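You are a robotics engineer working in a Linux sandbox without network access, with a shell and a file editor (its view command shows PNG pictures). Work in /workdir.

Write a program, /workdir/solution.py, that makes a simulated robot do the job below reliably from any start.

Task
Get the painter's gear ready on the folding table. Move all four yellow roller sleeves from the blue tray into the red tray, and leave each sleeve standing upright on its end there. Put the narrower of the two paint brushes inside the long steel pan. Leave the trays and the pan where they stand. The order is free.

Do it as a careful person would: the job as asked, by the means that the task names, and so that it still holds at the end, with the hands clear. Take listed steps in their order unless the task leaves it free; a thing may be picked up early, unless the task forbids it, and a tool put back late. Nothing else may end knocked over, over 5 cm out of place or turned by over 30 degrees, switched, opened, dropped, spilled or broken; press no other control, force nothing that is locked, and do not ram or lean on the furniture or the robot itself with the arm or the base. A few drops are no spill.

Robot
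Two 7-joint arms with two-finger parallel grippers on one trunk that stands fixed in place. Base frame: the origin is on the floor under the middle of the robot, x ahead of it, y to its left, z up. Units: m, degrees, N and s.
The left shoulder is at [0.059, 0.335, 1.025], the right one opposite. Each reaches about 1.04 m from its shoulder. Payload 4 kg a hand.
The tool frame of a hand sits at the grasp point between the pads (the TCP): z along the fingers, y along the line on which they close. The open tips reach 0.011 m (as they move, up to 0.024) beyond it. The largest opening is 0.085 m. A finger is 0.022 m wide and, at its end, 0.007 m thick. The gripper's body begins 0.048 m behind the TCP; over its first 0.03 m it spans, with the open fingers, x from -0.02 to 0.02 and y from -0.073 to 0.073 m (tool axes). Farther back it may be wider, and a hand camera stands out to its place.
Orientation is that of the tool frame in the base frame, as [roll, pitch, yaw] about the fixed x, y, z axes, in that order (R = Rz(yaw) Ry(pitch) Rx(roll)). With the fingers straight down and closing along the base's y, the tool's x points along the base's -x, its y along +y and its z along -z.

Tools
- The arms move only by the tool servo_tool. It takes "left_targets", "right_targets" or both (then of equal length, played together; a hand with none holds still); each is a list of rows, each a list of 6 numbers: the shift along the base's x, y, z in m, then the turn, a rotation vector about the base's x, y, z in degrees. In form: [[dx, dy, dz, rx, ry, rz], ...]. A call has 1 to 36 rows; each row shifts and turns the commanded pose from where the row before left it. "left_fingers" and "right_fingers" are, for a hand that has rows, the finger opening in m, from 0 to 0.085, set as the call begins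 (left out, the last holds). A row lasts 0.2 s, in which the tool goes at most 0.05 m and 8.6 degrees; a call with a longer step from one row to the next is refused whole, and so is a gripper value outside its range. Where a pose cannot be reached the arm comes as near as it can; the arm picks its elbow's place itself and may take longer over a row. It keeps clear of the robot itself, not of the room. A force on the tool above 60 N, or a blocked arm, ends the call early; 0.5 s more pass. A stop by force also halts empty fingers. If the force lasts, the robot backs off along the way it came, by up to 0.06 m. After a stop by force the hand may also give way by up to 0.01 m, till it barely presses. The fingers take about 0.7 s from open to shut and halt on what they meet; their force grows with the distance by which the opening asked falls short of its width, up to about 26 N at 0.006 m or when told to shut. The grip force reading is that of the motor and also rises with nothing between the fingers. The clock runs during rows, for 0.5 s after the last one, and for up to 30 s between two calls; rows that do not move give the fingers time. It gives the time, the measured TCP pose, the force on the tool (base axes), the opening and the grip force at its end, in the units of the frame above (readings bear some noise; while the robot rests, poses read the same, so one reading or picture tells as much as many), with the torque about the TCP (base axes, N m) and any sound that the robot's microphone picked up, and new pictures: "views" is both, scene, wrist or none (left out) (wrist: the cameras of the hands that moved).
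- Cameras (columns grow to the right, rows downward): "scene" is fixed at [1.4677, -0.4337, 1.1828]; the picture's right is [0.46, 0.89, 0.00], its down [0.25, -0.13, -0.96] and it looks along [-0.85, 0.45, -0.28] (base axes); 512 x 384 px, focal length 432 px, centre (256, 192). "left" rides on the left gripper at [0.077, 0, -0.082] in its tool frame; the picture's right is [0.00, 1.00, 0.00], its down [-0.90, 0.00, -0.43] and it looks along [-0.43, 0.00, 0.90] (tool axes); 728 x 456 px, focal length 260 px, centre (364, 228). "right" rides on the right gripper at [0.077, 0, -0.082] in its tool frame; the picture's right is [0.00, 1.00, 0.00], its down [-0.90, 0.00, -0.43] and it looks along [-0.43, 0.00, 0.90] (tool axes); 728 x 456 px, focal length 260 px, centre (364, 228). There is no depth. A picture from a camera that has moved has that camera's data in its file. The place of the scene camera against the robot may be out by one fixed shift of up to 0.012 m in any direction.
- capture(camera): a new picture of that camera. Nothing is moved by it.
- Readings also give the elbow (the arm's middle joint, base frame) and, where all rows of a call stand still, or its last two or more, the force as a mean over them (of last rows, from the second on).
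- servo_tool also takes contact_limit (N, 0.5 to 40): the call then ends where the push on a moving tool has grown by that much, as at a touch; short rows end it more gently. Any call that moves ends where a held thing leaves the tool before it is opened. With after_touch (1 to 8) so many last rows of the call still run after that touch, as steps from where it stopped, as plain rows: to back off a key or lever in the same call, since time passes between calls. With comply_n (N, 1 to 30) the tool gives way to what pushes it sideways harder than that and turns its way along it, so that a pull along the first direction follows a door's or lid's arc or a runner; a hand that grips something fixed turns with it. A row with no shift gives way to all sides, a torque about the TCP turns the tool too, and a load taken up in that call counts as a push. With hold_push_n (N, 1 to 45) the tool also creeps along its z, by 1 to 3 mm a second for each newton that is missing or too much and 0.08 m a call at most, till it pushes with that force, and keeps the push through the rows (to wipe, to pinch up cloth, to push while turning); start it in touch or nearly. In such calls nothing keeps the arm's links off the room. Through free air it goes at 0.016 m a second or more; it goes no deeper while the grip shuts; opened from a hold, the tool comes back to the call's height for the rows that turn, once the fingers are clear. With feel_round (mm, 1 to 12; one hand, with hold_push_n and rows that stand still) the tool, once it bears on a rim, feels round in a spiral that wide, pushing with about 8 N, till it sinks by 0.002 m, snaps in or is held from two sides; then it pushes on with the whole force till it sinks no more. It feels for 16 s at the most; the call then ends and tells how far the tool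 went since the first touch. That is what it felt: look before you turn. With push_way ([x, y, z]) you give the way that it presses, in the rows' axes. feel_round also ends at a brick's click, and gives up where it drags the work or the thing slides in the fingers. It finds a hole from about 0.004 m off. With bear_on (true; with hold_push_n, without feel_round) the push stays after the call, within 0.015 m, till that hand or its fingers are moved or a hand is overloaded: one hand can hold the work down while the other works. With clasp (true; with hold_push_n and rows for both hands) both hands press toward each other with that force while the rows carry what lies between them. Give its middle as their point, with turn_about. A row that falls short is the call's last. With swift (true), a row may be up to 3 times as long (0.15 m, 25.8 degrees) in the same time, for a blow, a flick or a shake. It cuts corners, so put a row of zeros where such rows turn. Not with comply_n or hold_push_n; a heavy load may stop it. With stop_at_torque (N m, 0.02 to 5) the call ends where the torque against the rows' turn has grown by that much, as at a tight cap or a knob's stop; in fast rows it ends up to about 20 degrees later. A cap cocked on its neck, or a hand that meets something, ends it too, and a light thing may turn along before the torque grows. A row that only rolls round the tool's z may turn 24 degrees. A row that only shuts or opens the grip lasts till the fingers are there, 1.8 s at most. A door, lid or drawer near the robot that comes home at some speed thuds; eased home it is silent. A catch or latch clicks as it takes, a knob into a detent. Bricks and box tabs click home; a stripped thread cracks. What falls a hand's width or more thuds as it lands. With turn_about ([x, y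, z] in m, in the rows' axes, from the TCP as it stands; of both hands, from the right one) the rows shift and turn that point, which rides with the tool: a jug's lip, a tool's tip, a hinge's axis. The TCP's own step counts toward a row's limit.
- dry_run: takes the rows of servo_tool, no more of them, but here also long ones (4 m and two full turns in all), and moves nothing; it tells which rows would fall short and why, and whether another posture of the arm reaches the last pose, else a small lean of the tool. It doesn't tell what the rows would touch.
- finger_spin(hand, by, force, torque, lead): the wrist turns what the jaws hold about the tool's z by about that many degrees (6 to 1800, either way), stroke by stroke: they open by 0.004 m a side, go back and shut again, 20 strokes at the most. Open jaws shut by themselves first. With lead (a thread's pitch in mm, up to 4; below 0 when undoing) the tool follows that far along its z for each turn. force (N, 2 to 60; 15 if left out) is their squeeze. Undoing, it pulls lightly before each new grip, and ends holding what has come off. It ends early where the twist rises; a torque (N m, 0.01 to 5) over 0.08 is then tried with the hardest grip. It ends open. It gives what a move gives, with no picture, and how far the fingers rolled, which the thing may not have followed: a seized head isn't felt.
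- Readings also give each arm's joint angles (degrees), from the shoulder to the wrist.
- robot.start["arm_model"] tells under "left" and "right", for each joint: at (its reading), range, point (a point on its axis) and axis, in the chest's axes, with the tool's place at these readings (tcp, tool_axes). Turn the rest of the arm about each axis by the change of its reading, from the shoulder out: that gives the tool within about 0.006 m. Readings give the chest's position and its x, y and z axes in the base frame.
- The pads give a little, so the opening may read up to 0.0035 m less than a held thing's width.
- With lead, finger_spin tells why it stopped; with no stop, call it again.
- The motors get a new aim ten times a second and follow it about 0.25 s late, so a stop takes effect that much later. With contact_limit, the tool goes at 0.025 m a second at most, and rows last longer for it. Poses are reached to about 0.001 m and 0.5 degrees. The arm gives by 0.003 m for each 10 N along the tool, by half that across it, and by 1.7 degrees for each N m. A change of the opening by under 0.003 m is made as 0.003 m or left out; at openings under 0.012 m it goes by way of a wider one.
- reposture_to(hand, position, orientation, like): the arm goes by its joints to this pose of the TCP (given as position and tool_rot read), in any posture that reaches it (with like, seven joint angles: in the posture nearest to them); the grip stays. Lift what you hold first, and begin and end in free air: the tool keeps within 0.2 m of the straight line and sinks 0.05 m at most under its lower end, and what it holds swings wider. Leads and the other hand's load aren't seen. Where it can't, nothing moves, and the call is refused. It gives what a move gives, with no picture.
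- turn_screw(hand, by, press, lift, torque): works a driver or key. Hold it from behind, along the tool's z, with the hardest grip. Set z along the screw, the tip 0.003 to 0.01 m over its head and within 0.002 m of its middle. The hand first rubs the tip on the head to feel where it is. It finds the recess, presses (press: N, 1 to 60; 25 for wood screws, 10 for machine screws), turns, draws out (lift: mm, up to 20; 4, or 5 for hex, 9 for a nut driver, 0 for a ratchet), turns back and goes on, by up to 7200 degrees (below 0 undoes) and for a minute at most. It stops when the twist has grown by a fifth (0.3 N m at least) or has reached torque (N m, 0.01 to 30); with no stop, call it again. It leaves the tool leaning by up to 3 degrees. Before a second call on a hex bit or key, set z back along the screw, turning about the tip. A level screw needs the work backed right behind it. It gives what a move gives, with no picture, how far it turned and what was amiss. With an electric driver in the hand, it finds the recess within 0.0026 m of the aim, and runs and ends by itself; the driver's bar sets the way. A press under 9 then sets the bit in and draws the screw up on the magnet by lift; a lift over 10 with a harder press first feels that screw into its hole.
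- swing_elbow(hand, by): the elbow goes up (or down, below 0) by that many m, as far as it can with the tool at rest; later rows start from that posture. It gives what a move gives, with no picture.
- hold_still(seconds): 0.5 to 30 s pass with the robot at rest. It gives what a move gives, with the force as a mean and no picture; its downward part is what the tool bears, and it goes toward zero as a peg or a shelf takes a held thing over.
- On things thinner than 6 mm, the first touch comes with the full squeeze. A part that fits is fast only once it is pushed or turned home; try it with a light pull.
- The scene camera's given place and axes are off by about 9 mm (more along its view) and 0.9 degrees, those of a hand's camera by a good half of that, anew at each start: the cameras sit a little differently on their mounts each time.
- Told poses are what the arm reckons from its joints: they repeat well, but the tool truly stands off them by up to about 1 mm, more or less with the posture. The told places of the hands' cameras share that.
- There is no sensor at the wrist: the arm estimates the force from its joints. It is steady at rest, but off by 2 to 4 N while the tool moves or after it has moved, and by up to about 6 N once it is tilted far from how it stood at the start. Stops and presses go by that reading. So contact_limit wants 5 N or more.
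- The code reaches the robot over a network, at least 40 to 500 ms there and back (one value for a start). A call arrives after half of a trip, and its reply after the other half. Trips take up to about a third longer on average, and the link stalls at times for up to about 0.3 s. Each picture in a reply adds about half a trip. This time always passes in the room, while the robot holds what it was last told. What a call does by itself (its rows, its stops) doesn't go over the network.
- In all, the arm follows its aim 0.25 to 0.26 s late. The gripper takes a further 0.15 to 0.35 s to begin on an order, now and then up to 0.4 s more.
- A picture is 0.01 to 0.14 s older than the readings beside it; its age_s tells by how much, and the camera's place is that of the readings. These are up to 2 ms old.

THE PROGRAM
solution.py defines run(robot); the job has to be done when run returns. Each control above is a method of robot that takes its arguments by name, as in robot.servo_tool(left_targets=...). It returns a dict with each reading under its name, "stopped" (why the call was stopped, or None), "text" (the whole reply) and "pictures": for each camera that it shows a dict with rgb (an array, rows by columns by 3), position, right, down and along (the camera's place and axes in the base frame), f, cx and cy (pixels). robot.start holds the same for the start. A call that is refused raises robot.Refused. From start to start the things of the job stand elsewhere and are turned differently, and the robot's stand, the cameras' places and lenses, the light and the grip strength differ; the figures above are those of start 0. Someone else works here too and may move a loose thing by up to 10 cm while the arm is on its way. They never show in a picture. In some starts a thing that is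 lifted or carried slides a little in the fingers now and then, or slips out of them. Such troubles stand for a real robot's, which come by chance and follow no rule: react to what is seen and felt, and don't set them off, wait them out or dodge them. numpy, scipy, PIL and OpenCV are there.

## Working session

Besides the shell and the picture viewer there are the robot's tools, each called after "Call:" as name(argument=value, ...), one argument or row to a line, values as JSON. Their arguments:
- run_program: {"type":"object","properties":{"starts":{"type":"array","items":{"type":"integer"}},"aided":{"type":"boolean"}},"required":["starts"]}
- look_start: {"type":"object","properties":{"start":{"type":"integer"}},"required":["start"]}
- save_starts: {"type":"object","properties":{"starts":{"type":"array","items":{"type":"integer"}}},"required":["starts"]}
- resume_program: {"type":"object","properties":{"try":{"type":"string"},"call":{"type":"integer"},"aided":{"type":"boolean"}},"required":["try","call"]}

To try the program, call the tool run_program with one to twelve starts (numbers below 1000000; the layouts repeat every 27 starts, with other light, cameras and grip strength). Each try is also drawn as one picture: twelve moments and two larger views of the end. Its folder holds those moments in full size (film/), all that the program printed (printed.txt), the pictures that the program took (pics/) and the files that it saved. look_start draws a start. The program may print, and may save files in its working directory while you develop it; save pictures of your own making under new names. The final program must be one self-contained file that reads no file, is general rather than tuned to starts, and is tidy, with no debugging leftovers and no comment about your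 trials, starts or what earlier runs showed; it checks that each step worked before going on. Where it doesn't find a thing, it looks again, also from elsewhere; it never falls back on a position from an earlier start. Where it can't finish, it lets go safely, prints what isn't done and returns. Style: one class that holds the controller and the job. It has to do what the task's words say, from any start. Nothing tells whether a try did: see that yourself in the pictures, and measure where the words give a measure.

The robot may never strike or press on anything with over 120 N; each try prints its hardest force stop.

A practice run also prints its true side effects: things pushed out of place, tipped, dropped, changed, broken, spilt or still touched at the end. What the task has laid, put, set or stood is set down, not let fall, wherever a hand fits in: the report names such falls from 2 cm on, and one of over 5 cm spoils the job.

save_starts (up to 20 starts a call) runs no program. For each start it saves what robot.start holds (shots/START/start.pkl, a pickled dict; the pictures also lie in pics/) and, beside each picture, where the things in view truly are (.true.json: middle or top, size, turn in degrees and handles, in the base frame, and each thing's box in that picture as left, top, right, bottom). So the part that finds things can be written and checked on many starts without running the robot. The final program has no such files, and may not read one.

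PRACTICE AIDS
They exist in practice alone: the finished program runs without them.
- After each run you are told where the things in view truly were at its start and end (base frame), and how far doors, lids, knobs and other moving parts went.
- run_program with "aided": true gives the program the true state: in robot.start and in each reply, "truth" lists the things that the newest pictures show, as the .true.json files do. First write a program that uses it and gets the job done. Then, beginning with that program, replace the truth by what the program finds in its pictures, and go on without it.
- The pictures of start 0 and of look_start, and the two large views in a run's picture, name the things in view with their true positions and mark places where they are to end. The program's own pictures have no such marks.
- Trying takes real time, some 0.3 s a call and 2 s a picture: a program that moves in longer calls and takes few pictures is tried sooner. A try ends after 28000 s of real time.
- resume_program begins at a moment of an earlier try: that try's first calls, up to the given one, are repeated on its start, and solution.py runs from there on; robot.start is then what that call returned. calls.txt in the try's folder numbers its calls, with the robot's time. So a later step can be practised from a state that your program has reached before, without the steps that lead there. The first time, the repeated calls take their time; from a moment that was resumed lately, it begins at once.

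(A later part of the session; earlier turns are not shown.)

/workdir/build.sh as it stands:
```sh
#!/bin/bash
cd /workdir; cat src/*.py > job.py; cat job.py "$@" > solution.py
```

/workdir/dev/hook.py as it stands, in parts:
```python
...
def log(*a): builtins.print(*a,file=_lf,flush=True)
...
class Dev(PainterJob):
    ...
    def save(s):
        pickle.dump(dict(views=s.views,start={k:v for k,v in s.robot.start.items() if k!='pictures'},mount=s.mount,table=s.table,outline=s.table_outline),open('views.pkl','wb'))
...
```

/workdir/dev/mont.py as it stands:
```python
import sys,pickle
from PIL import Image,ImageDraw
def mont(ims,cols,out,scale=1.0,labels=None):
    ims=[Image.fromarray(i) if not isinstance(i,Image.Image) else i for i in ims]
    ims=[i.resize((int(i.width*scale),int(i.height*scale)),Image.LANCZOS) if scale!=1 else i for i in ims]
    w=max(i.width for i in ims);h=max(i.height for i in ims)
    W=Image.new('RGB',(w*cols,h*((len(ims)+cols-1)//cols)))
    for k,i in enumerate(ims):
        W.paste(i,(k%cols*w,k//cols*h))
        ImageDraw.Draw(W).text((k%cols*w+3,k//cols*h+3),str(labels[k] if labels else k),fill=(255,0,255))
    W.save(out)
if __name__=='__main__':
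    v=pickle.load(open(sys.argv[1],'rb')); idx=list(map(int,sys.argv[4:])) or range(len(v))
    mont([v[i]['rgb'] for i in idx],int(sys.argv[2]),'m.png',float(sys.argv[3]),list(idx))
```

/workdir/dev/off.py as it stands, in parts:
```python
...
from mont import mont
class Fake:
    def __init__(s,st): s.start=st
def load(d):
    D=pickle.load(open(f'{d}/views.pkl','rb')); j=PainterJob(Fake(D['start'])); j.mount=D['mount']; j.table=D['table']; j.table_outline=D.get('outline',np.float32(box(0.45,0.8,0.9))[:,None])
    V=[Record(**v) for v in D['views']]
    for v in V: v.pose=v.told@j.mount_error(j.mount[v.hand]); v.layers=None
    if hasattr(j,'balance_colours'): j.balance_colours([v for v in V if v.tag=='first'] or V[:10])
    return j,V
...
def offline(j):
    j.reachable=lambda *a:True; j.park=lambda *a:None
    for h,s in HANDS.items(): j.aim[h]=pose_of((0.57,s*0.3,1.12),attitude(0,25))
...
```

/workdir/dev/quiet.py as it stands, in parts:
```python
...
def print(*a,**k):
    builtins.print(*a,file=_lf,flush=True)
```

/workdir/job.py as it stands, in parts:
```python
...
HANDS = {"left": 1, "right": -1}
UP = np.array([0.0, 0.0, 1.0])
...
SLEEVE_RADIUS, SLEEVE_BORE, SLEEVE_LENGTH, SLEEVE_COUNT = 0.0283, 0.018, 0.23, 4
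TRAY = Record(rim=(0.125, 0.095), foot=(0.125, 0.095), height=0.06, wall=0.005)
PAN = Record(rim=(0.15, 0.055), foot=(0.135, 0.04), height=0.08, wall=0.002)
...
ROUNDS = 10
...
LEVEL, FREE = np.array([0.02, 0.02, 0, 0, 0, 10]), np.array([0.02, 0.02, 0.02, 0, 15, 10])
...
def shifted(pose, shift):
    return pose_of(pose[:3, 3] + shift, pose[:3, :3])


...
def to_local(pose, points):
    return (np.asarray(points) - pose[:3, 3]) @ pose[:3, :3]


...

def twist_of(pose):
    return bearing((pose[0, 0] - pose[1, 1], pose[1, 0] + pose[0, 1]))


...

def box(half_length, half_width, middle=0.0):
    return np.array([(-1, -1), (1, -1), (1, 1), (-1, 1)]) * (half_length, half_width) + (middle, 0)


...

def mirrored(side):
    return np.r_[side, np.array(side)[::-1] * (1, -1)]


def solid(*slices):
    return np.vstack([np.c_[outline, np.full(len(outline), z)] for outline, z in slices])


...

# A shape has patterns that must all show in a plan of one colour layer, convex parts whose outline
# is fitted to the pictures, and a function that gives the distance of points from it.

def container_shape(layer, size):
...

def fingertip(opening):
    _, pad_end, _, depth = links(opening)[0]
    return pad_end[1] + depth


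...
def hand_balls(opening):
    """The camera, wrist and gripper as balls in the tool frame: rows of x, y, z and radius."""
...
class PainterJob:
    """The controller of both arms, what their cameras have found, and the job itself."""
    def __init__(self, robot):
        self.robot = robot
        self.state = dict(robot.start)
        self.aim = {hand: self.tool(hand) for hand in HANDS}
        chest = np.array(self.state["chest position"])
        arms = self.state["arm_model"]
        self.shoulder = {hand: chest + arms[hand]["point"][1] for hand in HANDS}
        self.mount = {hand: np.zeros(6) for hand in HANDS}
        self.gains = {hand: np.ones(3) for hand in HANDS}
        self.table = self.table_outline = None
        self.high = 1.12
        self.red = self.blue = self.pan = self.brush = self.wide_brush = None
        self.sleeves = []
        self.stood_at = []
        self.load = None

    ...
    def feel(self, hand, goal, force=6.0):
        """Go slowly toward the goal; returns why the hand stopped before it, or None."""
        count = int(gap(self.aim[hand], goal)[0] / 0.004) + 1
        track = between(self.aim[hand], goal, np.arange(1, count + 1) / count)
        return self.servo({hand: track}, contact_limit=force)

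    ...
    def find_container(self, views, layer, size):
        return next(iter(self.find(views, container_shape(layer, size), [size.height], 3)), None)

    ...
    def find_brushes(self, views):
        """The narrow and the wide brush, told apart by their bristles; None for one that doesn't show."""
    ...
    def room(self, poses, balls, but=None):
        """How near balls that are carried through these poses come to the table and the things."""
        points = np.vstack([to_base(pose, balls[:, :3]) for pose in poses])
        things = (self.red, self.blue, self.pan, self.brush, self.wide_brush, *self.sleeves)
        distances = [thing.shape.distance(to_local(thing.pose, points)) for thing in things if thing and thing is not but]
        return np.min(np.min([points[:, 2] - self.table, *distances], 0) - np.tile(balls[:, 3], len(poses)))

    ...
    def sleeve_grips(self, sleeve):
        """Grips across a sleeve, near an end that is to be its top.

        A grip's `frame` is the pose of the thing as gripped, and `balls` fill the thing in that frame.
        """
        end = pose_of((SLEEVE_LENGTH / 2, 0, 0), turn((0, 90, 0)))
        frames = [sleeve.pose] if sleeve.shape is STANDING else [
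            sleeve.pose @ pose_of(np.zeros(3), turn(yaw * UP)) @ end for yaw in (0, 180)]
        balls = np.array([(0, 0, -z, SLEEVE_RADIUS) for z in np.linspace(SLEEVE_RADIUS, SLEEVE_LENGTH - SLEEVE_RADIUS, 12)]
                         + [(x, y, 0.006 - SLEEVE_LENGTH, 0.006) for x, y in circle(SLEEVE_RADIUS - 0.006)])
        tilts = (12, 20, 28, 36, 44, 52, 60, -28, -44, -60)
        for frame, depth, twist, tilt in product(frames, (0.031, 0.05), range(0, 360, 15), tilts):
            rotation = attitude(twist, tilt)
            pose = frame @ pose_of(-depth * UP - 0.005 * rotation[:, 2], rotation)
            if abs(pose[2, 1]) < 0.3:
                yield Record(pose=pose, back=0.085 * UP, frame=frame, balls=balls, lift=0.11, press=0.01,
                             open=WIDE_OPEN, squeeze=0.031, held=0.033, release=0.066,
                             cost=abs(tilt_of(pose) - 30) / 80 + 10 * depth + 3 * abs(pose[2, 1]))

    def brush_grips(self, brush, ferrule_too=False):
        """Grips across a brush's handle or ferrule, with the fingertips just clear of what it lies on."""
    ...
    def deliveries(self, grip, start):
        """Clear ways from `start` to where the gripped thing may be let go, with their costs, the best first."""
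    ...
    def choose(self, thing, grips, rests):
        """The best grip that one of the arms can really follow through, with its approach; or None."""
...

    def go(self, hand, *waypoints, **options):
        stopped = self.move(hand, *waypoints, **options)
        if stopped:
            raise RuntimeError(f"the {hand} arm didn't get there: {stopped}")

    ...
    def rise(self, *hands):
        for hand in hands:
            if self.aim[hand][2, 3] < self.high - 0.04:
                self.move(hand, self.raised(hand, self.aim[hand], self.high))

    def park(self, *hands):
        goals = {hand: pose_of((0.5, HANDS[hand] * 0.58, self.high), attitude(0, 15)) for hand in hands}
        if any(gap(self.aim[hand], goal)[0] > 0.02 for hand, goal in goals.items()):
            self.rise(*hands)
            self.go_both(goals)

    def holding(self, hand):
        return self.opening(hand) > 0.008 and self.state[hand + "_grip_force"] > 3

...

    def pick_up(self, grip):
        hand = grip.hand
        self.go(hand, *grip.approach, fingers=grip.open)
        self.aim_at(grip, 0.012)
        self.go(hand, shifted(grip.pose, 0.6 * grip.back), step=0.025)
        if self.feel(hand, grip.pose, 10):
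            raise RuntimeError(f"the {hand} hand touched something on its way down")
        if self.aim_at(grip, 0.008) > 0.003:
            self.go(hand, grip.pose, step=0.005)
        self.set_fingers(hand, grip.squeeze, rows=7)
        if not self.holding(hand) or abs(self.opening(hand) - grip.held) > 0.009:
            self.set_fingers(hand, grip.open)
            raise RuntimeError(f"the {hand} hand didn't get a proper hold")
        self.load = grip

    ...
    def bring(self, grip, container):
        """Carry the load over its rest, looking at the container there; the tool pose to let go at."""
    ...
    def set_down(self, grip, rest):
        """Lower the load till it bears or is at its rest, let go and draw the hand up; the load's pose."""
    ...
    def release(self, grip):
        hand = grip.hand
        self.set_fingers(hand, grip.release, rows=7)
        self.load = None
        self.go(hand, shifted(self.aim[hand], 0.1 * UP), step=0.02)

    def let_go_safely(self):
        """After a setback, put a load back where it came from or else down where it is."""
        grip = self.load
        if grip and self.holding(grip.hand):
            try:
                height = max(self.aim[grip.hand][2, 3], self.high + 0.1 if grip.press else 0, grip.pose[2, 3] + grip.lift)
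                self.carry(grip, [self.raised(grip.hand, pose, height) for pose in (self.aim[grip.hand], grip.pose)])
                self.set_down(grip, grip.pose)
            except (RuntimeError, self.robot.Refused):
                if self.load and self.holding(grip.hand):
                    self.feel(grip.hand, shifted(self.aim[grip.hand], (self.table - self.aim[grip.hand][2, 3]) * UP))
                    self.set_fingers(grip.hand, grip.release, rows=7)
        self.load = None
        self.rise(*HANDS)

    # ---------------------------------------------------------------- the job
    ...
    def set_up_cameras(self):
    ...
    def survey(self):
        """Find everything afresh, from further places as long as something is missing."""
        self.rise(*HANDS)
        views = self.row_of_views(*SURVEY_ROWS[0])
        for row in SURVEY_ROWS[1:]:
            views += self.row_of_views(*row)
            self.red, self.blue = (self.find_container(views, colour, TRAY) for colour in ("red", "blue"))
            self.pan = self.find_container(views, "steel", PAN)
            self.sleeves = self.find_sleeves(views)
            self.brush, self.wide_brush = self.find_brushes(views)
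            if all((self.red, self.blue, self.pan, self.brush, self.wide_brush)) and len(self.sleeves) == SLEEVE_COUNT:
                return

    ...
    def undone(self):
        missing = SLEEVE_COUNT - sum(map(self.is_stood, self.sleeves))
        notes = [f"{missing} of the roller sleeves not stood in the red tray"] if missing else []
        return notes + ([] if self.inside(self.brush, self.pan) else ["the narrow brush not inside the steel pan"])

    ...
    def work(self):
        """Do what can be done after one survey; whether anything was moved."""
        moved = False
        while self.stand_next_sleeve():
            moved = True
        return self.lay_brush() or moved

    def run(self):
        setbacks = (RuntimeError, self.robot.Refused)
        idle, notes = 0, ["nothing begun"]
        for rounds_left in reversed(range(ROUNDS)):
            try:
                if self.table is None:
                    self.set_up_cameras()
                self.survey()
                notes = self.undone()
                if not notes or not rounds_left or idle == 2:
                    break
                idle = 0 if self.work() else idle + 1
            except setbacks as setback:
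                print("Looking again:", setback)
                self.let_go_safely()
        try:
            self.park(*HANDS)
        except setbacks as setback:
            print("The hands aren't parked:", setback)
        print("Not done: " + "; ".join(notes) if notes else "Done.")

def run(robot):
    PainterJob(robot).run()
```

View /workdir/runs/015_start222/film.png

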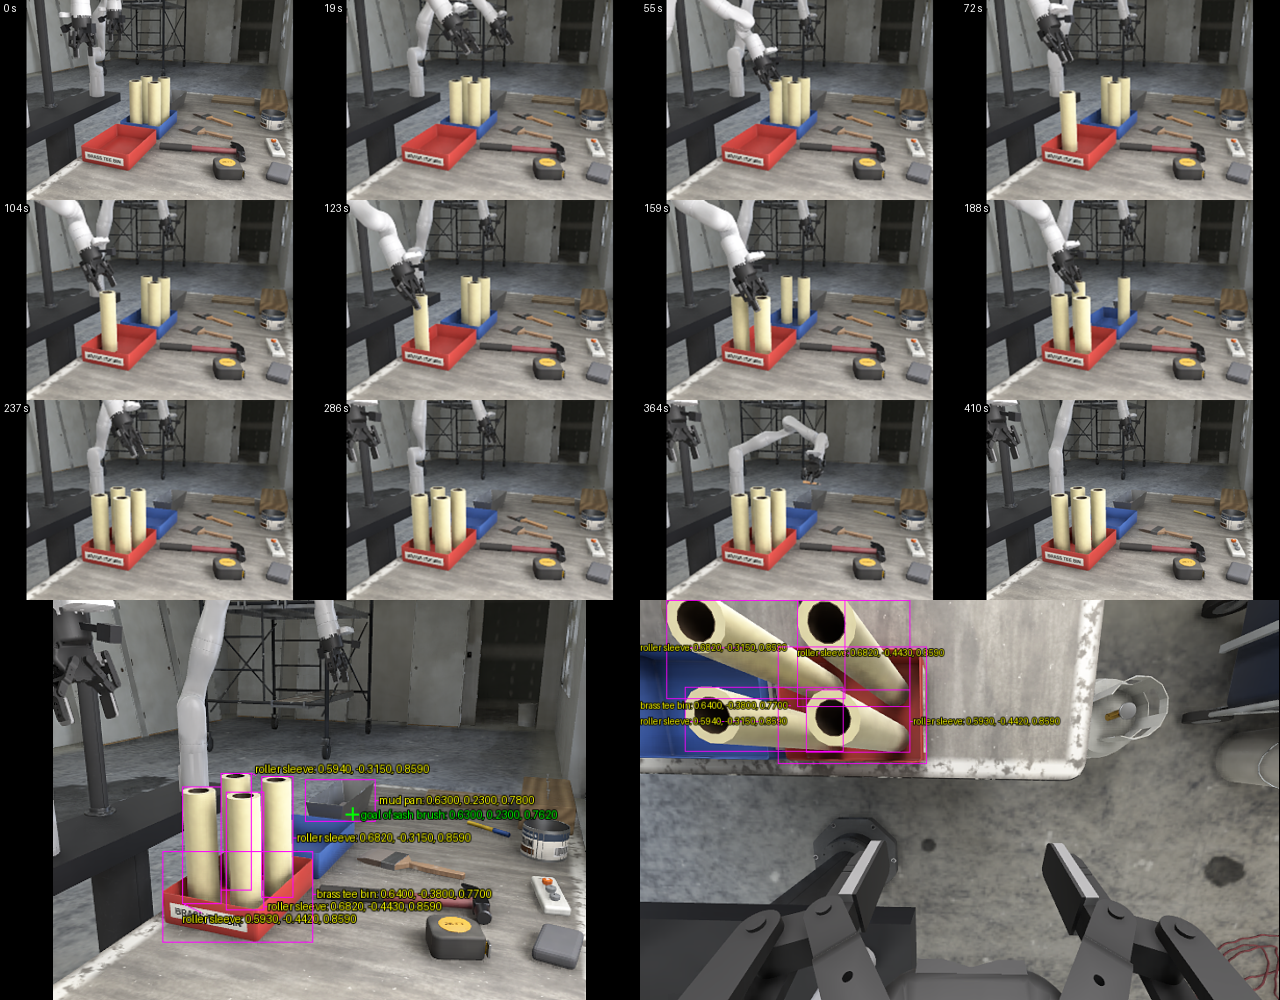

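```bash
cd /workdir; cp -r src src_bak2; python3 - <<'E'
def sub(f,a,b):
    s=open(f).read(); assert s.count(a)==1,(f,a,s.count(a)); open(f,'w').write(s.replace(a,b))
s=open('src/50_handling.py').read()
a=s.index('    def let_go_safely')
s=s[:a]+'''    def let_go_safely(self):
        """After a setback, put a load back where it came from, or else down where it is."""
        grip = self.load
        if grip and self.holding(grip.hand):
            grip.rests = lambda _: [(0, grip.frame)]
            with suppress(*self.setbacks):
                self.set_down(grip, self.bring(grip, None))
        if self.load and self.holding(grip.hand):
            here = self.aim[grip.hand]
            self.feel(grip.hand, shifted(here, (self.table - here[2, 3]) * UP))
            self.release(grip)
        self.load = None
        self.rise(*HANDS)
'''
open('src/50_handling.py','w').write(s)
s=open('src/60_survey.py').read()
a=s.index('    def run(self)')
s=s[:a]+'''    def run(self):
        """Look and work in turns, till a fresh look shows the job done or nothing more can be done."""
        idle = 0
        for rounds_left in reversed(range(ROUNDS)):
            try:
                self.let_go_safely()
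                if self.table is None:
                    self.set_up_cameras()
                self.survey()
                if not self.undone() or not rounds_left or idle == 2:
                    break
                idle = 0 if self.work() else idle + 1
            except self.setbacks as setback:
                print("Looking again:", setback)
        try:
            self.let_go_safely()
            self.park(*HANDS)
        except self.setbacks as setback:
            print("The hands aren't parked:", setback)
        notes = self.undone()
        print("Not done: " + "; ".join(notes) if notes else "Done.")

'''
open('src/60_survey.py','w').write(s)
sub('src/60_survey.py','''        self.rise(*HANDS)
        views = self.row_of_views''','''        views = self.row_of_views''')
sub('src/10_motion.py','''        self.robot = robot
''','''        self.robot = robot
        self.setbacks = RuntimeError, ValueError, robot.Refused
''')
E
./build.sh; cat -n job.py | awk '{l=length($0)-7} l>118' | cut -c1-170; python3 -m pyflakes job.py; python3 -m pycodestyle --version; wc -l job.py; tail -c 200 job.py
```

```text
   154	    return Record(layer=layer, outline=outline, least=0.3, yaws=range(0, 180, 3), give=LEVEL, size=size, patterns=patterns,
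   221	        balls += [(x * (width - depth), side * y, z, depth) for (y, z), x, side in product(middles, (-1, 0, 1), (1, -1))]
   616	        distances = [thing.shape.distance(to_local(thing.pose, points)) for thing in things if thing and thing is not but]
   657	        balls = np.array([(0, 0, -z, SLEEVE_RADIUS) for z in np.linspace(SLEEVE_RADIUS, SLEEVE_LENGTH - SLEEVE_RADIUS, 12)]
   932	            if all((self.red, self.blue, self.pan, self.brush, self.wide_brush)) and len(self.sleeves) == SLEEVE_COUNT:
1018 job.py
            print("The hands aren't parked:", setback)
        notes = self.undone()
        print("Not done: " + "; ".join(notes) if notes else "Done.")


def run(robot):
    PainterJob(robot).run()
python3.13: No module named pyflakes
python3.13: No module named pycodestyle
```

```bash
cd /workdir; python3 - <<'E'
def sub(f,a,b):
    s=open(f).read(); assert s.count(a)==1,(f,a,s.count(a)); open(f,'w').write(s.replace(a,b))
sub('src/05_shapes.py','''    return Record(layer=layer, outline=outline, least=0.3, yaws=range(0, 180, 3), give=LEVEL, size=size, patterns=patterns,
                  parts=[solid((box(*size.rim), 0), (box(*size.foot), -size.height))], distance=distance)
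''','''    return Record(layer=layer, outline=outline, least=0.3, yaws=range(0, 180, 3), give=LEVEL, size=size,
                  patterns=patterns, parts=[solid((box(*size.rim), 0), (box(*size.foot), -size.height))],
                  distance=distance)
''')
sub('src/05_shapes.py','''# A shape has patterns that must all show in a plan of one colour layer, convex parts whose outline
# is fitted to the pictures, and a function that gives the distance of points from it.
''','''# A shape has `patterns` that must all score at `least` so much in a plan (a view from straight above) of one
# colour `layer`, at one of its `yaws`; convex `parts` that a fit may move by `give` till they match the edges
# in the layer `outline`; and a function that gives the `distance` of points from it.
''')
sub('src/07_gripper.py','''        balls += [(x * (width - depth), side * y, z, depth) for (y, z), x, side in product(middles, (-1, 0, 1), (1, -1))]
''','''        balls += [(x * (width - depth), side * y, z, depth)
                  for (y, z), x, side in product(middles, (-1, 0, 1), (1, -1))]
''')
sub('src/07_gripper.py','''def fingertip(opening):
''','''def fingertip(opening):
    """How far the fingers reach beyond the grasp point."""
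''')
sub('src/40_planning.py','''        distances = [thing.shape.distance(to_local(thing.pose, points)) for thing in things if thing and thing is not but]
''','''        distances = [thing.shape.distance(to_local(thing.pose, points))
                     for thing in things if thing and thing is not but]
''')
sub('src/40_planning.py','''        """Grips across a sleeve, near an end that is to be its top.

        A grip's `frame` is the pose of the thing as gripped, and `balls` fill the thing in that frame.
        """
''','''        """Grips across a sleeve, near an end that is to be its top.

        A grip has the tool's `pose`, which is approached from the shift `back`; the `frame` of the thing as
        gripped, and `balls` that fill it in that frame; how far to `lift` it, and to `press` on past its rest;
        and the openings to come with (`open`), to ask for (`squeeze`), to expect (`held`) and to `release` it.
        """
''')
sub('src/40_planning.py','''        balls = np.array([(0, 0, -z, SLEEVE_RADIUS) for z in np.linspace(SLEEVE_RADIUS, SLEEVE_LENGTH - SLEEVE_RADIUS, 12)]
''','''        depths = np.linspace(SLEEVE_RADIUS, SLEEVE_LENGTH - SLEEVE_RADIUS, 12)
        balls = np.array([(0, 0, -depth, SLEEVE_RADIUS) for depth in depths]
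''')
sub('src/60_survey.py','''            if all((self.red, self.blue, self.pan, self.brush, self.wide_brush)) and len(self.sleeves) == SLEEVE_COUNT:
''','''            others = self.red, self.blue, self.pan, self.brush, self.wide_brush
            if all(others) and len(self.sleeves) == SLEEVE_COUNT:
''')
sub('src/00_head.py','''def box(half_length, half_width, middle=0.0):
''','''def box(half_length, half_width, middle=0.0):
''')
sub('src/00_head.py','''def mirrored(side):
''','''def mirrored(side):
    """A whole outline from its half on one side of the x axis."""
''')
sub('src/00_head.py','''def solid(*slices):
''','''def solid(*slices):
    """The corners of a body from pairs of an outline and its height."""
''')
sub('src/00_head.py','''def twist_of(pose):
''','''def twist_of(pose):
    """The bearing of the hand's camera side, with the tilt taken out."""
''')
sub('src/50_handling.py','''    def go(self, hand, *waypoints, **options):
''','''    def go(self, hand, *waypoints, **options):
        """A move that has to arrive; like every failed step, one that doesn't raises a setback."""
''')
sub('src/50_handling.py','''    def pick_up(self, grip):
''','''    def pick_up(self, grip):
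        """Come down on a thing, looking at it twice on the way, and take hold of it."""
''')
open('src/99_run.py','w').write('''
def run(robot):
    PainterJob(robot).run()
''')
E
./build.sh; awk 'length($0)>120' job.py; tail -n 8 job.py | cat -A | tail -n 7
python3 - <<'E'
import ast,re
src=open('/workdir/job.py').read(); t=ast.parse(src)
names=[n.id for n in ast.walk(t) if isinstance(n,ast.Name) and isinstance(n.ctx,ast.Load)]+[n.attr for n in ast.walk(t) if isinstance(n,ast.Attribute)]
for n in ast.walk(t):
    if isinstance(n,(ast.Import,ast.ImportFrom)):
        for a in n.names:
            if (a.asname or a.name) not in names: print('unused import',a.name)
    if isinstance(n,ast.FunctionDef) and n.name not in names: print('unused def',n.name)
    if isinstance(n,ast.Name) and isinstance(n.ctx,ast.Store) and n.id not in names and n.id!='_': print('unused name',n.id,n.lineno)
print([n.name for n in t.body if isinstance(n,ast.ClassDef)])
print(re.findall(r'open\(|truth|pickle|start \d|trial|debug',src))
E
timeout 550 python3 dev/reg.py '014_*,015_*' none
```

```text
            print("The hands aren't parked:", setback)$
        notes = self.undone()$
        print("Not done: " + "; ".join(notes) if notes else "Done.")$
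$
$
def run(robot):$
    PainterJob(robot).run()$
unused def __init__
['PainterJob']
[]Traceback (most recent call last):
  File "<stdin>", line 46, in <module>
  File "<stdin>", line 2, in sub
AssertionError: ('src/00_head.py', 'def box(half_length, half_width, middle=0.0):\n', 0)
multiprocessing.pool.RemoteTraceback: 
"""
Traceback (most recent call last):
  File "/workdir/dev/reg.py", line 17, in one
    d,kind=a; j,V=load(d); idx=[i for i,v in enumerate(V) if v.tag=='survey']; last=max(i for i in idx if V[i-1].tag!='survey')
                  ~~~~^^^
  File "/workdir/dev/off.py", line 8, in load
    D=pickle.load(open(f'{d}/views.pkl','rb')); j=PainterJob(Fake(D['start'])); j.mount=D['mount']; j.table=D['table']; j.table_outline=D.get('outline',np.float32(box(0.45,0.8,0.9))[:,None])
                                                  ~~~~~~~~~~^^^^^^^^^^^^^^^^^^
  File "/workdir/job.py", line 234, in __init__
    self.setbacks = RuntimeError, ValueError, robot.Refused
                                              ^^^^^^^^^^^^^
AttributeError: 'Fake' object has no attribute 'Refused'
"""

The above exception was the direct cause of the following exception:

Traceback (most recent call last):
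  File "/workdir/dev/reg.py", line 37, in <module>
    for r in Pool(2).imap(one,[(d,k) for k in sys.argv[2].split(',') for d in D]): print(r,flush=True)
             ~~~~~~~~~~~~^^^^^^^^^^^^^^^^^^^^^^^^^^^^^^^^^^^^^^^^^^^^^^^^^^^^^^^^
AttributeError: 'Fake' object has no attribute 'Refused'
```

```bash
cd /workdir; python3 - <<'E'
import glob
def sub(a,b):
    fs=[f for f in glob.glob('src/*.py') if a in open(f).read()]; assert len(fs)==1,(a,fs)
    s=open(fs[0]).read(); assert s.count(a)==1; open(fs[0],'w').write(s.replace(a,b))
def doc(head,text,indent=4): sub(head+'\n',head+'\n'+' '*indent+'"""'+text+'"""\n')
doc('def mirrored(side):','A whole outline from its half on one side of the x axis.')
doc('def solid(*slices):','The corners of a body from pairs of an outline and its height.')
doc('def twist_of(pose):',"The bearing of the hand's camera side, with the tilt taken out.")
doc('    def go(self, hand, *waypoints, **options):',"A move that has to arrive; like every failed step, one that doesn't raises a setback.",8)
doc('    def pick_up(self, grip):','Come down on a thing, looking at it twice on the way, and take hold of it.',8)
s=open('dev/off.py').read(); open('dev/off.py','w').write(s.replace("class Fake:\n","class Fake:\n    Refused=KeyError\n"))
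E
./build.sh; awk 'length($0)>120' job.py; wc -l job.py; timeout 560 python3 dev/reg.py '014_*,015_*' none
```

```text
1032 job.py
014_start211  none   z0.7385 | b1/.97 c2/.88 m3/.86 s2/.84 n4 r2/.96 | b1/.89 c2/.97 m2/.82 s3/.87 n4 r2/.95
014_start212  none   z0.7406 | b0/.87 c5/.75 m0/.75 s3/.82 n4 r2/.95 | b6/.65 c2/.89 m0/.80 s4/.80 n4 r1/.97
014_start213  none   z0.7397 | b3/.94 c2/.85 m2/.83 s0/.83 n4 r2/.93 | b3/.86 c2/.90 m2/.86 s1/.87 n4 r2/.94
014_start214  none   z0.7413 | b2/.92 c4/.65 m6/.74 s4/.77 n4 r3/.94 | b2/.78 c1/.79 m6/.76 s5/.84 n4 r2/.96
014_start215  none   z0.7390 | b3/.90 c2/.86 m3/.81 s1/.83 n4 r2/.96 | b3/.82 c2/.91 m3/.75 s2/.85 n4 r1/.96
014_start216  none   z0.7391 | b2/.97 c3/.86 m1/.81 s2/.85 n4 r2/.97 | b3/.83 c2/.97 m2/.81 s2/.82 n4 r2/.97
014_start217  none   z0.7388 | b2/.94 c1/.84 m3/.85 s1/.82 n4 r1/.94 | b1/.82 c1/.94 m3/.82 s1/.84 n4 r2/.95
014_start218  none   z0.7396 | b1/.88 c1/.73 m2/.70 s2/.84 n4 r2/.97 | b2/.88 c1/.84 m2/.75 s2/.82 n4 r1/.97
015_start221  none   z0.7395 | b3/.87 c3/.74 m2/.85 s1/.84 n4 r2/.97 | b3/.77 c3/.87 m2/.84 s3/.83 n4 r2/.94
015_start222  none   z0.7370 | b2/.87 c4/.82 m4/.71 s1/.84 n4 r1/.97 | b4/.79 c3/.96 m4/.68 s3/.78 n4 r1/.97
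015_start223  none   z0.7387 | b1/.93 c1/.85 m3/.81 s2/.83 n4 r1/.96 | b1/.87 c1/.96 m3/.82 s3/.82 n4 r1/.94
015_start224  none   z0.7395 | b0/.97 c1/.80 m2/.66 s2/.81 n4 r2/.95 | b1/.85 c0/.96 m2/.75 s2/.83 n4 r1/.94
015_start225  none   z0.7394 | b1/.98 c1/.67 m2/.72 s1/.84 n4 r1/.96 | b2/.85 c2/.90 m2/.76 s3/.80 n4 r1/.97
015_start226  none   z0.7391 | b1/.95 c2/.80 m1/.78 s2/.79 n4 r1/.97 | b0/.84 c1/.86 m2/.77 s3/.85 n4 r1/.97
```

```bash
cd /workdir; cat > dev/abort.py <<'E'
class Abort(Dev):
    """dev only: one forced setback with each kind of load in the hand"""
    def look_at_container(s,hand,c):
        s.n=getattr(s,'n',{}); k=c.shape.layer; s.n[k]=s.n.get(k,0)+1
        if s.n[k]==(3 if k=='red' else 1): log('TROUBLE abort',k); raise RuntimeError('forced setback')
        super().look_at_container(hand,c)
def run(robot):
    j=Abort(robot)
    try: j.run()
    finally: j.save(); log('END',j.state['clock'])
E
./build.sh dev/hook.py dev/abort.py
```

```text
(no output)
```

Call:
run_program(
  starts=[228,231,232],
  aided=true,
)

```text
start 228: the program ran to its end; ended at 286 s after 167 calls; force stops 0; side effects: none; picture: runs/016_start228/film.png
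truly, at the start (base frame, m): roller sleeve middle [0.645, -0.16, 0.859], turned 0.0 degrees; brass tee bin top [0.69, -0.38, 0.744], turned 0.0 degrees; roller sleeve middle [0.645, -0.04, 0.859], turned 0.0 degrees; roller sleeve middle [0.735, -0.16, 0.859], turned 0.0 degrees; roller sleeve middle [0.735, -0.04, 0.859], turned 0.0 degrees; sash brush middle [0.948, 0.115, 0.748], turned 150.0 degrees; mud pan middle [0.68, 0.23, 0.78], turned 90.0 degrees; brass tee bin middle [0.69, -0.38, 0.77], turned 0.0 degrees; copper elbow bin middle [0.69, -0.1, 0.77], turned 0.0 degrees
truly, at the end (base frame, m): roller sleeve middle [0.644, -0.442, 0.859], turned 0.0 degrees; roller sleeve middle [0.645, -0.316, 0.859], turned 0.0 degrees; roller sleeve middle [0.734, -0.444, 0.859], turned 0.0 degrees; roller sleeve middle [0.736, -0.316, 0.859], turned 0.0 degrees; sash brush middle [0.685, 0.226, 0.752], turned 91.0 degrees; mud pan middle [0.682, 0.23, 0.78], turned 89.0 degrees
Looking again: forced setback
Looking again: forced setback
Done.

start 231: the program ran to its end; ended at 301 s after 165 calls; force stops 0; side effects: none; picture: runs/016_start231/film.png
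truly, at the start (base frame, m): roller sleeve middle [0.595, -0.06, 0.859], turned 0.0 degrees; brass tee bin top [0.64, -0.28, 0.744], turned 0.0 degrees; roller sleeve middle [0.595, 0.06, 0.859], turned 0.0 degrees; roller sleeve middle [0.685, -0.06, 0.859], turned 0.0 degrees; roller sleeve middle [0.685, 0.06, 0.859], turned 0.0 degrees; sash brush middle [0.898, 0.215, 0.748], turned 150.0 degrees; mud pan middle [0.63, 0.33, 0.78], turned 90.0 degrees; brass tee bin middle [0.64, -0.28, 0.77], turned 0.0 degrees; copper elbow bin middle [0.64, 0.0, 0.77], turned 0.0 degrees
truly, at the end (base frame, m): roller sleeve middle [0.596, -0.343, 0.859], turned 0.0 degrees; roller sleeve middle [0.595, -0.214, 0.859], turned 0.0 degrees; roller sleeve middle [0.686, -0.342, 0.859], turned 0.0 degrees; roller sleeve middle [0.685, -0.215, 0.859], turned 0.0 degrees; sash brush middle [0.631, 0.328, 0.752], turned 89.0 degrees; mud pan middle [0.631, 0.33, 0.78], turned 90.0 degrees
truly, parts that move: heat pump remote power button slides from 0 (shut) to 3 (open) mm: -0 at the start, -0 to -0 on the way, -0 at the end; heat pump remote warmer button slides from 0 (shut) to 3 (open) mm: -0 at the start, -0 to -0 on the way, -0 at the end; heat pump remote cooler button slides from 0 (shut) to 3 (open) mm: -0 at the start, -0 to -0 on the way, -0 at the end
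Looking again: forced setback
Looking again: forced setback
Done.

start 232: the program ran to its end; ended at 366 s after 184 calls; force stops 0; side effects: none; picture: runs/016_start232/film.png
truly, at the start (base frame, m): roller sleeve middle [0.595, -0.16, 0.859], turned 0.0 degrees; brass tee bin top [0.64, -0.38, 0.744], turned 0.0 degrees; roller sleeve middle [0.595, -0.04, 0.859], turned 0.0 degrees; roller sleeve middle [0.685, -0.16, 0.859], turned 0.0 degrees; roller sleeve middle [0.685, -0.04, 0.859], turned 0.0 degrees; sash brush middle [0.898, 0.115, 0.748], turned 150.0 degrees; mud pan middle [0.63, 0.23, 0.78], turned 90.0 degrees; brass tee bin middle [0.64, -0.38, 0.77], turned 0.0 degrees
truly, at the end (base frame, m): roller sleeve middle [0.591, -0.442, 0.859], turned 0.0 degrees; roller sleeve middle [0.594, -0.316, 0.859], turned 0.0 degrees; roller sleeve middle [0.683, -0.444, 0.859], turned 0.0 degrees; roller sleeve middle [0.684, -0.316, 0.859], turned 0.0 degrees; sash brush middle [0.63, 0.229, 0.752], turned 91.0 degrees; mud pan middle [0.63, 0.23, 0.78], turned 90.0 degrees; brass tee bin middle [0.64, -0.38, 0.77], turned 0.0 degrees
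truly, parts that move: heat pump remote power button slides from 0 (shut) to 3 (open) mm: -0 at the start, -0 to -0 on the way, -0 at the end; heat pump remote warmer button slides from 0 (shut) to 3 (open) mm: -0 at the start, -0 to -0 on the way, -0 at the end; heat pump remote cooler button slides from 0 (shut) to 3 (open) mm: -0 at the start, -0 to -0 on the way, -0 at the end
Looking again: forced setback
Looking again: the thing to be picked up isn't where it was
Looking again: forced setback
Done.
```

```bash
cd /workdir; for s in 228 231; do echo == $s; grep -A11 'TROUBLE abort' runs/016_start$s/log.txt | sed -e 's/ j\[[^]]*\]//' | grep -vE '^   (sleeves|brush)' | cut -c1-130; done; grep -h '^   brush' runs/016_*/log.txt | cut -c1-60; ./build.sh; cp solution.py final_v1.py; cmp solution.py job.py && echo final build in place
```

```text
== 228
TROUBLE abort red
SETBACK 117.8
  122.0 r n18 [0.7321, -0.0405, 1.0566] tw-0 ti28 err0.7 o0.034 g9.4 F[-0.6, -0.3, 2.0]  
  123.9 r n7 [0.7318, -0.0409, 0.9819] tw-0 ti28 err1.2 o0.034 g9.6 F[1.0, 0.5, 1.8]  
  126.5 r n12 [0.7322, -0.0409, 0.9577] tw-0 ti28 err20.9 o0.034 g9.4 F[0.9, 0.3, 2.2] [6.0] stopped in row 10 (right hand): the f
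  127.7 r n6 [0.7326, -0.0404, 0.9575] tw0 ti28 err20.7 o0.034 g9.6 F[0.3, -0.1, 2.0] [6.0] stopped in row 3 (right hand): the for
  128.8 r n3 [0.7318, -0.041, 0.9576] tw-0 ti28 err1.0 o0.034 g9.5 F[1.1, -0.6, 2.6]  
  131.4 r n7 [0.7327, -0.041, 0.9576] tw0 ti28 err0.6 o0.0667 g0.0 F[0.1, -1.0, 2.8] [0.066] 
  133.8 r n9 [0.7322, -0.0412, 1.0576] tw0 ti28 err0.9 o0.0667 g0.0 F[-1.1, -1.7, 0.5]  
  135.1 r n4 [0.7321, -0.0412, 1.1194] tw-0 ti28 err0.9 o0.0667 g0.0 F[1.7, 1.3, 0.5]  
SURVEY 10.6s 146.0 red 0.85 [0.691, -0.38, 0.799] y90 p0 blue 0.84 [0.692, -0.1, 0.799] y90 p0 pan 0.74 [0.683, 0.232, 0.819] y90 
--
TROUBLE abort steel
SETBACK 245.7
  252.3 l n46 [0.6848, 0.2321, 0.8127] tw-90 ti62 err73.3 o0.0219 g36.4 F[-2.0, 1.7, -0.4] [6.0] stopped in row 30 (left hand): th
  254.7 l n7 [0.6833, 0.2328, 0.8128] tw-90 ti62 err1.7 o0.0259 g0.2 F[-0.6, 0.9, -0.8] [0.026000000000000002] 
  257.1 l n9 [0.6834, 0.2325, 0.9124] tw-90 ti62 err1.5 o0.0259 g0.0 F[-1.1, 1.8, -2.6]  
  259.2 l n8 [0.6834, 0.2321, 1.1197] tw-90 ti62 err1.4 o0.0259 g0.1 F[-1.4, 1.2, -0.2]  
SURVEY 10.7s 271.7 red 0.88 [0.691, -0.382, 0.799] y90 p0 blue 0.86 [0.692, -0.1, 0.799] y90 p0 pan 0.70 [0.685, 0.232, 0.819] y90
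SETBACK 271.7
END 286.3
== 231
TROUBLE abort red
SETBACK 126.0
  130.4 r n18 [0.5939, 0.0589, 1.0554] tw-0 ti28 err1.6 o0.0339 g9.9 F[0.9, -1.0, -0.1]  
  132.4 r n7 [0.5934, 0.0594, 0.9806] tw0 ti28 err1.3 o0.0339 g9.2 F[0.3, -0.2, 1.5]  
  135.4 r n12 [0.5935, 0.0592, 0.9492] tw-0 ti28 err13.5 o0.0339 g9.4 F[0.9, -0.3, 0.5] [6.0] stopped in row 11 (right hand): the 
  136.6 r n3 [0.5935, 0.0593, 0.9491] tw-0 ti28 err0.1 o0.0339 g9.8 F[1.2, -0.2, 0.1]  
  139.2 r n7 [0.5935, 0.0592, 0.9492] tw-0 ti28 err0.0 o0.0663 g0.1 F[1.3, -0.2, 0.1] [0.066] 
  141.7 r n9 [0.5937, 0.0588, 1.0495] tw-0 ti28 err0.5 o0.0663 g0.1 F[1.2, -0.6, 0.7]  
  143.1 r n4 [0.5934, 0.0587, 1.1184] tw0 ti28 err0.5 o0.0663 g0.2 F[0.9, 0.0, 0.7]  
SURVEY 10.6s 155.1 red 0.95 [0.641, -0.279, 0.798] y90 p0 blue 0.94 [0.642, 0.002, 0.798] y90 p0 pan 0.77 [0.631, 0.33, 0.818] y90
--
TROUBLE abort steel
SETBACK 257.4
  264.6 l n46 [0.6296, 0.3005, 0.8013] tw-91 ti50 err63.0 o0.0219 g40.7 F[0.3, -0.1, 1.1] [6.0] stopped in row 32 (left hand): the
  267.0 l n7 [0.6305, 0.3003, 0.8043] tw-91 ti50 err3.1 o0.03 g0.0 F[-1.2, -0.2, 6.3] [0.032] 
  269.4 l n9 [0.6298, 0.3007, 0.9012] tw-90 ti50 err0.3 o0.0321 g0.0 F[-0.5, 1.3, 0.0]  
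  271.9 l n9 [0.6296, 0.3, 1.1184] tw-91 ti50 err0.5 o0.0321 g0.0 F[0.0, 2.0, -0.3]  
SURVEY 11.1s 285.2 red 0.91 [0.642, -0.279, 0.798] y90 p0 blue 0.97 [0.641, 0.002, 0.798] y90 p0 pan 0.75 [0.632, 0.331, 0.818] y9
SETBACK 285.2
END 300.5
   brush 0.80 [0.952, 0.114, 0.747] y150 p0 w0.049 wide 0.77
   brush 0.80 [0.952, 0.115, 0.747] y150 p0 w0.050 wide 0.74
   brush 0.83 [0.688, 0.224, 0.747] y91 p0 w0.051 wide 0.73 
   brush 0.83 [0.901, 0.216, 0.746] y150 p0 w0.051 wide 0.74
   brush 0.83 [0.901, 0.216, 0.746] y150 p0 w0.051 wide 0.75
   brush 0.86 [0.632, 0.328, 0.746] y89 p0 w0.051 wide 0.76 
   brush 0.84 [0.899, 0.116, 0.748] y150 p0 w0.051 wide 0.80
   brush 0.83 [0.899, 0.116, 0.748] y150 p0 w0.052 wide 0.78
   brush 0.82 [0.935, 0.207, 0.748] y147 p0 w0.052 wide 0.77
   brush 0.81 [0.63, 0.228, 0.748] y91 p0 w0.053 wide 0.76 [
final build in place
```

```bash
cd /workdir; cat > dev/t18.py <<'E'
from off import *
for d in ('runs/016_start231','runs/016_start228'):
    j,V=load(d); F=V[10:18]
    j.red,j.blue=(j.find_container(F,c,TRAY) for c in ('red','blue')); j.pan=j.find_container(F,'steel',PAN); j.sleeves=[]; j.brush,j.wide_brush=j.find_brushes(F); j.high=1.12
    offline(j); b=j.brush; g=j.choose(b,j.brush_grips(b),j.rests_in_pan); w=next(j.deliveries(g,g.pose))[1]
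    print(d,'room at the old pose %.4f'%j.room([g.pose],hand_balls(g.release),b))
    for rise in (0,0.003,0.006):
        g.rests=lambda _:[(0,shifted(g.frame,rise*UP))]; print('  ',rise,len(list(j.deliveries(g,w[1]))))
E
python3 dev/t18.py
```

```text
runs/016_start231 room at the old pose 0.0045
   0 0
   0.003 1
   0.006 1
runs/016_start228 room at the old pose 0.0043
   0 0
   0.003 1
   0.006 1
```

```bash
cd /workdir; python3 - <<'E'
f='src/50_handling.py'; s=open(f).read(); a="            grip.rests = lambda _: [(0, grip.frame)]\n"; assert a in s
open(f,'w').write(s.replace(a,"            grip.rests = lambda _: [(rise, shifted(grip.frame, rise * UP)) for rise in (0, 0.003, 0.006)]\n"))
E
./build.sh dev/hook.py dev/abort.py
```

```text
(no output)
```

Call:
run_program(
  starts=[255,233],
  aided=true,
)

```text
start 255: the program ran to its end; ended at 512 s after 261 calls; force stops 0; side effects: none; picture: runs/017_start255/film.png
truly, at the start (base frame, m): roller sleeve middle [0.645, -0.16, 0.859], turned 0.0 degrees; brass tee bin top [0.69, -0.38, 0.744], turned 0.0 degrees; roller sleeve middle [0.645, -0.04, 0.859], turned 0.0 degrees; roller sleeve middle [0.735, -0.16, 0.859], turned 0.0 degrees; roller sleeve middle [0.735, -0.04, 0.859], turned 0.0 degrees; sash brush middle [0.948, 0.115, 0.748], turned 150.0 degrees; mud pan middle [0.68, 0.23, 0.78], turned 90.0 degrees; brass tee bin middle [0.69, -0.38, 0.77], turned 0.0 degrees; copper elbow bin middle [0.69, -0.1, 0.77], turned 0.0 degrees
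truly, at the end (base frame, m): roller sleeve middle [0.642, -0.443, 0.859], turned 0.0 degrees; brass tee bin top [0.69, -0.38, 0.744], turned 0.0 degrees; roller sleeve middle [0.644, -0.315, 0.859], turned 0.0 degrees; roller sleeve middle [0.734, -0.444, 0.859], turned 0.0 degrees; roller sleeve middle [0.735, -0.316, 0.859], turned 0.0 degrees; sash brush middle [0.68, 0.225, 0.752], turned 91.0 degrees; mud pan middle [0.68, 0.23, 0.78], turned 90.0 degrees
truly, parts that move: heat pump remote power button slides from 0 (shut) to 3 (open) mm: -0 at the start, -0 to -0 on the way, -0 at the end
Looking again: forced setback
Looking again: the thing to be picked up isn't where it was
Looking again: the thing to be picked up isn't where it was
Looking again: the thing to be picked up isn't where it was
Looking again: forced setback
Done.

start 233: the program ran to its end; ended at 358 s after 199 calls; force stops 0; side effects: none; picture: runs/017_start233/film.png
truly, at the start (base frame, m): roller sleeve middle [0.595, -0.11, 0.859], turned 0.0 degrees; brass tee bin top [0.64, -0.33, 0.744], turned 0.0 degrees; roller sleeve middle [0.595, 0.01, 0.859], turned 0.0 degrees; roller sleeve middle [0.685, -0.11, 0.859], turned 0.0 degrees; roller sleeve middle [0.685, 0.01, 0.859], turned 0.0 degrees; sash brush middle [0.898, 0.165, 0.748], turned 150.0 degrees; mud pan middle [0.63, 0.28, 0.78], turned 90.0 degrees; copper elbow bin middle [0.64, -0.05, 0.77], turned 0.0 degrees; brass tee bin middle [0.64, -0.33, 0.77], turned 0.0 degrees
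truly, at the end (base frame, m): roller sleeve middle [0.596, -0.394, 0.859], turned 0.0 degrees; roller sleeve middle [0.596, -0.267, 0.859], turned 0.0 degrees; roller sleeve middle [0.685, -0.393, 0.859], turned 0.0 degrees; roller sleeve middle [0.685, -0.266, 0.859], turned 0.0 degrees; sash brush middle [0.628, 0.269, 0.752], turned 89.0 degrees; mud pan middle [0.63, 0.28, 0.78], turned 90.0 degrees
Looking again: forced setback
Looking again: forced setback
Done.
```

```bash
cd /workdir; for d in runs/017_*; do echo == $d; grep -A11 'TROUBLE abort steel' $d/log.txt | sed -e 's/ j\[[^]]*\]//' | grep -vE '^   (sleeves)' | cut -c1-120; done
```

```text
== runs/017_start233
TROUBLE abort steel
SETBACK 249.4
  254.2 l n20 [0.9187, 0.1453, 0.8816] tw-30 ti36 err1.8 o0.0221 g45.0 F[-0.6, 1.2, 0.2]  
  256.2 l n7 [0.928, 0.1448, 0.8069] tw-30 ti36 err1.5 o0.0221 g44.4 F[1.6, 1.0, 0.3]  
  258.7 l n9 [0.928, 0.1446, 0.7716] tw-30 ti36 err1.5 o0.0221 g45.4 F[-0.5, 1.7, 1.0] [6.0] 
  259.9 l n3 [0.928, 0.1446, 0.7721] tw-30 ti36 err1.7 o0.0221 g44.5 F[-0.5, 1.6, 1.3]  
  262.3 l n7 [0.928, 0.1446, 0.7719] tw-30 ti36 err1.6 o0.032 g0.1 F[-0.6, 1.7, 2.1] [0.032] 
  264.9 l n9 [0.9279, 0.1445, 0.8724] tw-30 ti36 err2.0 o0.032 g0.1 F[0.5, 2.0, 0.9]  
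  267.5 l n10 [0.8382, 0.1573, 1.1204] tw-30 ti36 err2.1 o0.032 g0.1 F[0.7, 0.7, 2.2]  
SURVEY 11.1s 280.4 red 0.85 [0.64, -0.332, 0.799] y90 p0 blue 0.95 [0.639, -0.051, 0.799] y90 p0 pan 0.74 [0.628, 0.28, 
   brush 0.84 [0.896, 0.162, 0.747] y149 p0 w0.051 wide 0.78 [0.905, -0.032, 0.747] y168 p0 w0.075 
== runs/017_start255
TROUBLE abort steel
SETBACK 400.0
  404.8 l n20 [0.9712, 0.1004, 0.8789] tw-30 ti50 err1.6 o0.0221 g23.6 F[-2.0, 0.4, -0.6]  
  406.9 l n7 [0.9752, 0.1008, 0.8037] tw-30 ti50 err0.9 o0.0221 g24.0 F[-1.8, -0.8, 0.3]  
  409.4 l n9 [0.9752, 0.1005, 0.769] tw-30 ti50 err0.9 o0.0221 g24.1 F[-2.2, -0.6, 0.9] [6.0] 
  410.7 l n3 [0.9751, 0.1006, 0.7687] tw-30 ti50 err1.0 o0.0221 g23.3 F[-2.4, -0.7, 0.6]  
  413.2 l n7 [0.9751, 0.1006, 0.7687] tw-30 ti50 err1.0 o0.0323 g0.0 F[-2.4, -0.2, 1.5] [0.032] 
  415.7 l n9 [0.9749, 0.1002, 0.8685] tw-30 ti50 err1.5 o0.032 g0.1 F[-2.5, 0.5, -1.3]  
  418.3 l n10 [0.911, 0.1109, 1.1194] tw-30 ti50 err1.0 o0.032 g0.0 F[-1.6, 0.0, -0.4]  
SURVEY 10.8s 431.9 red 0.81 [0.689, -0.383, 0.8] y90 p0 blue 0.88 [0.69, -0.101, 0.8] y90 p0 pan 0.69 [0.68, 0.234, 0.82
   brush 0.80 [0.95, 0.116, 0.747] y150 p0 w0.052 wide 0.78 [0.956, -0.082, 0.747] y168 p0 w0.074 
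```

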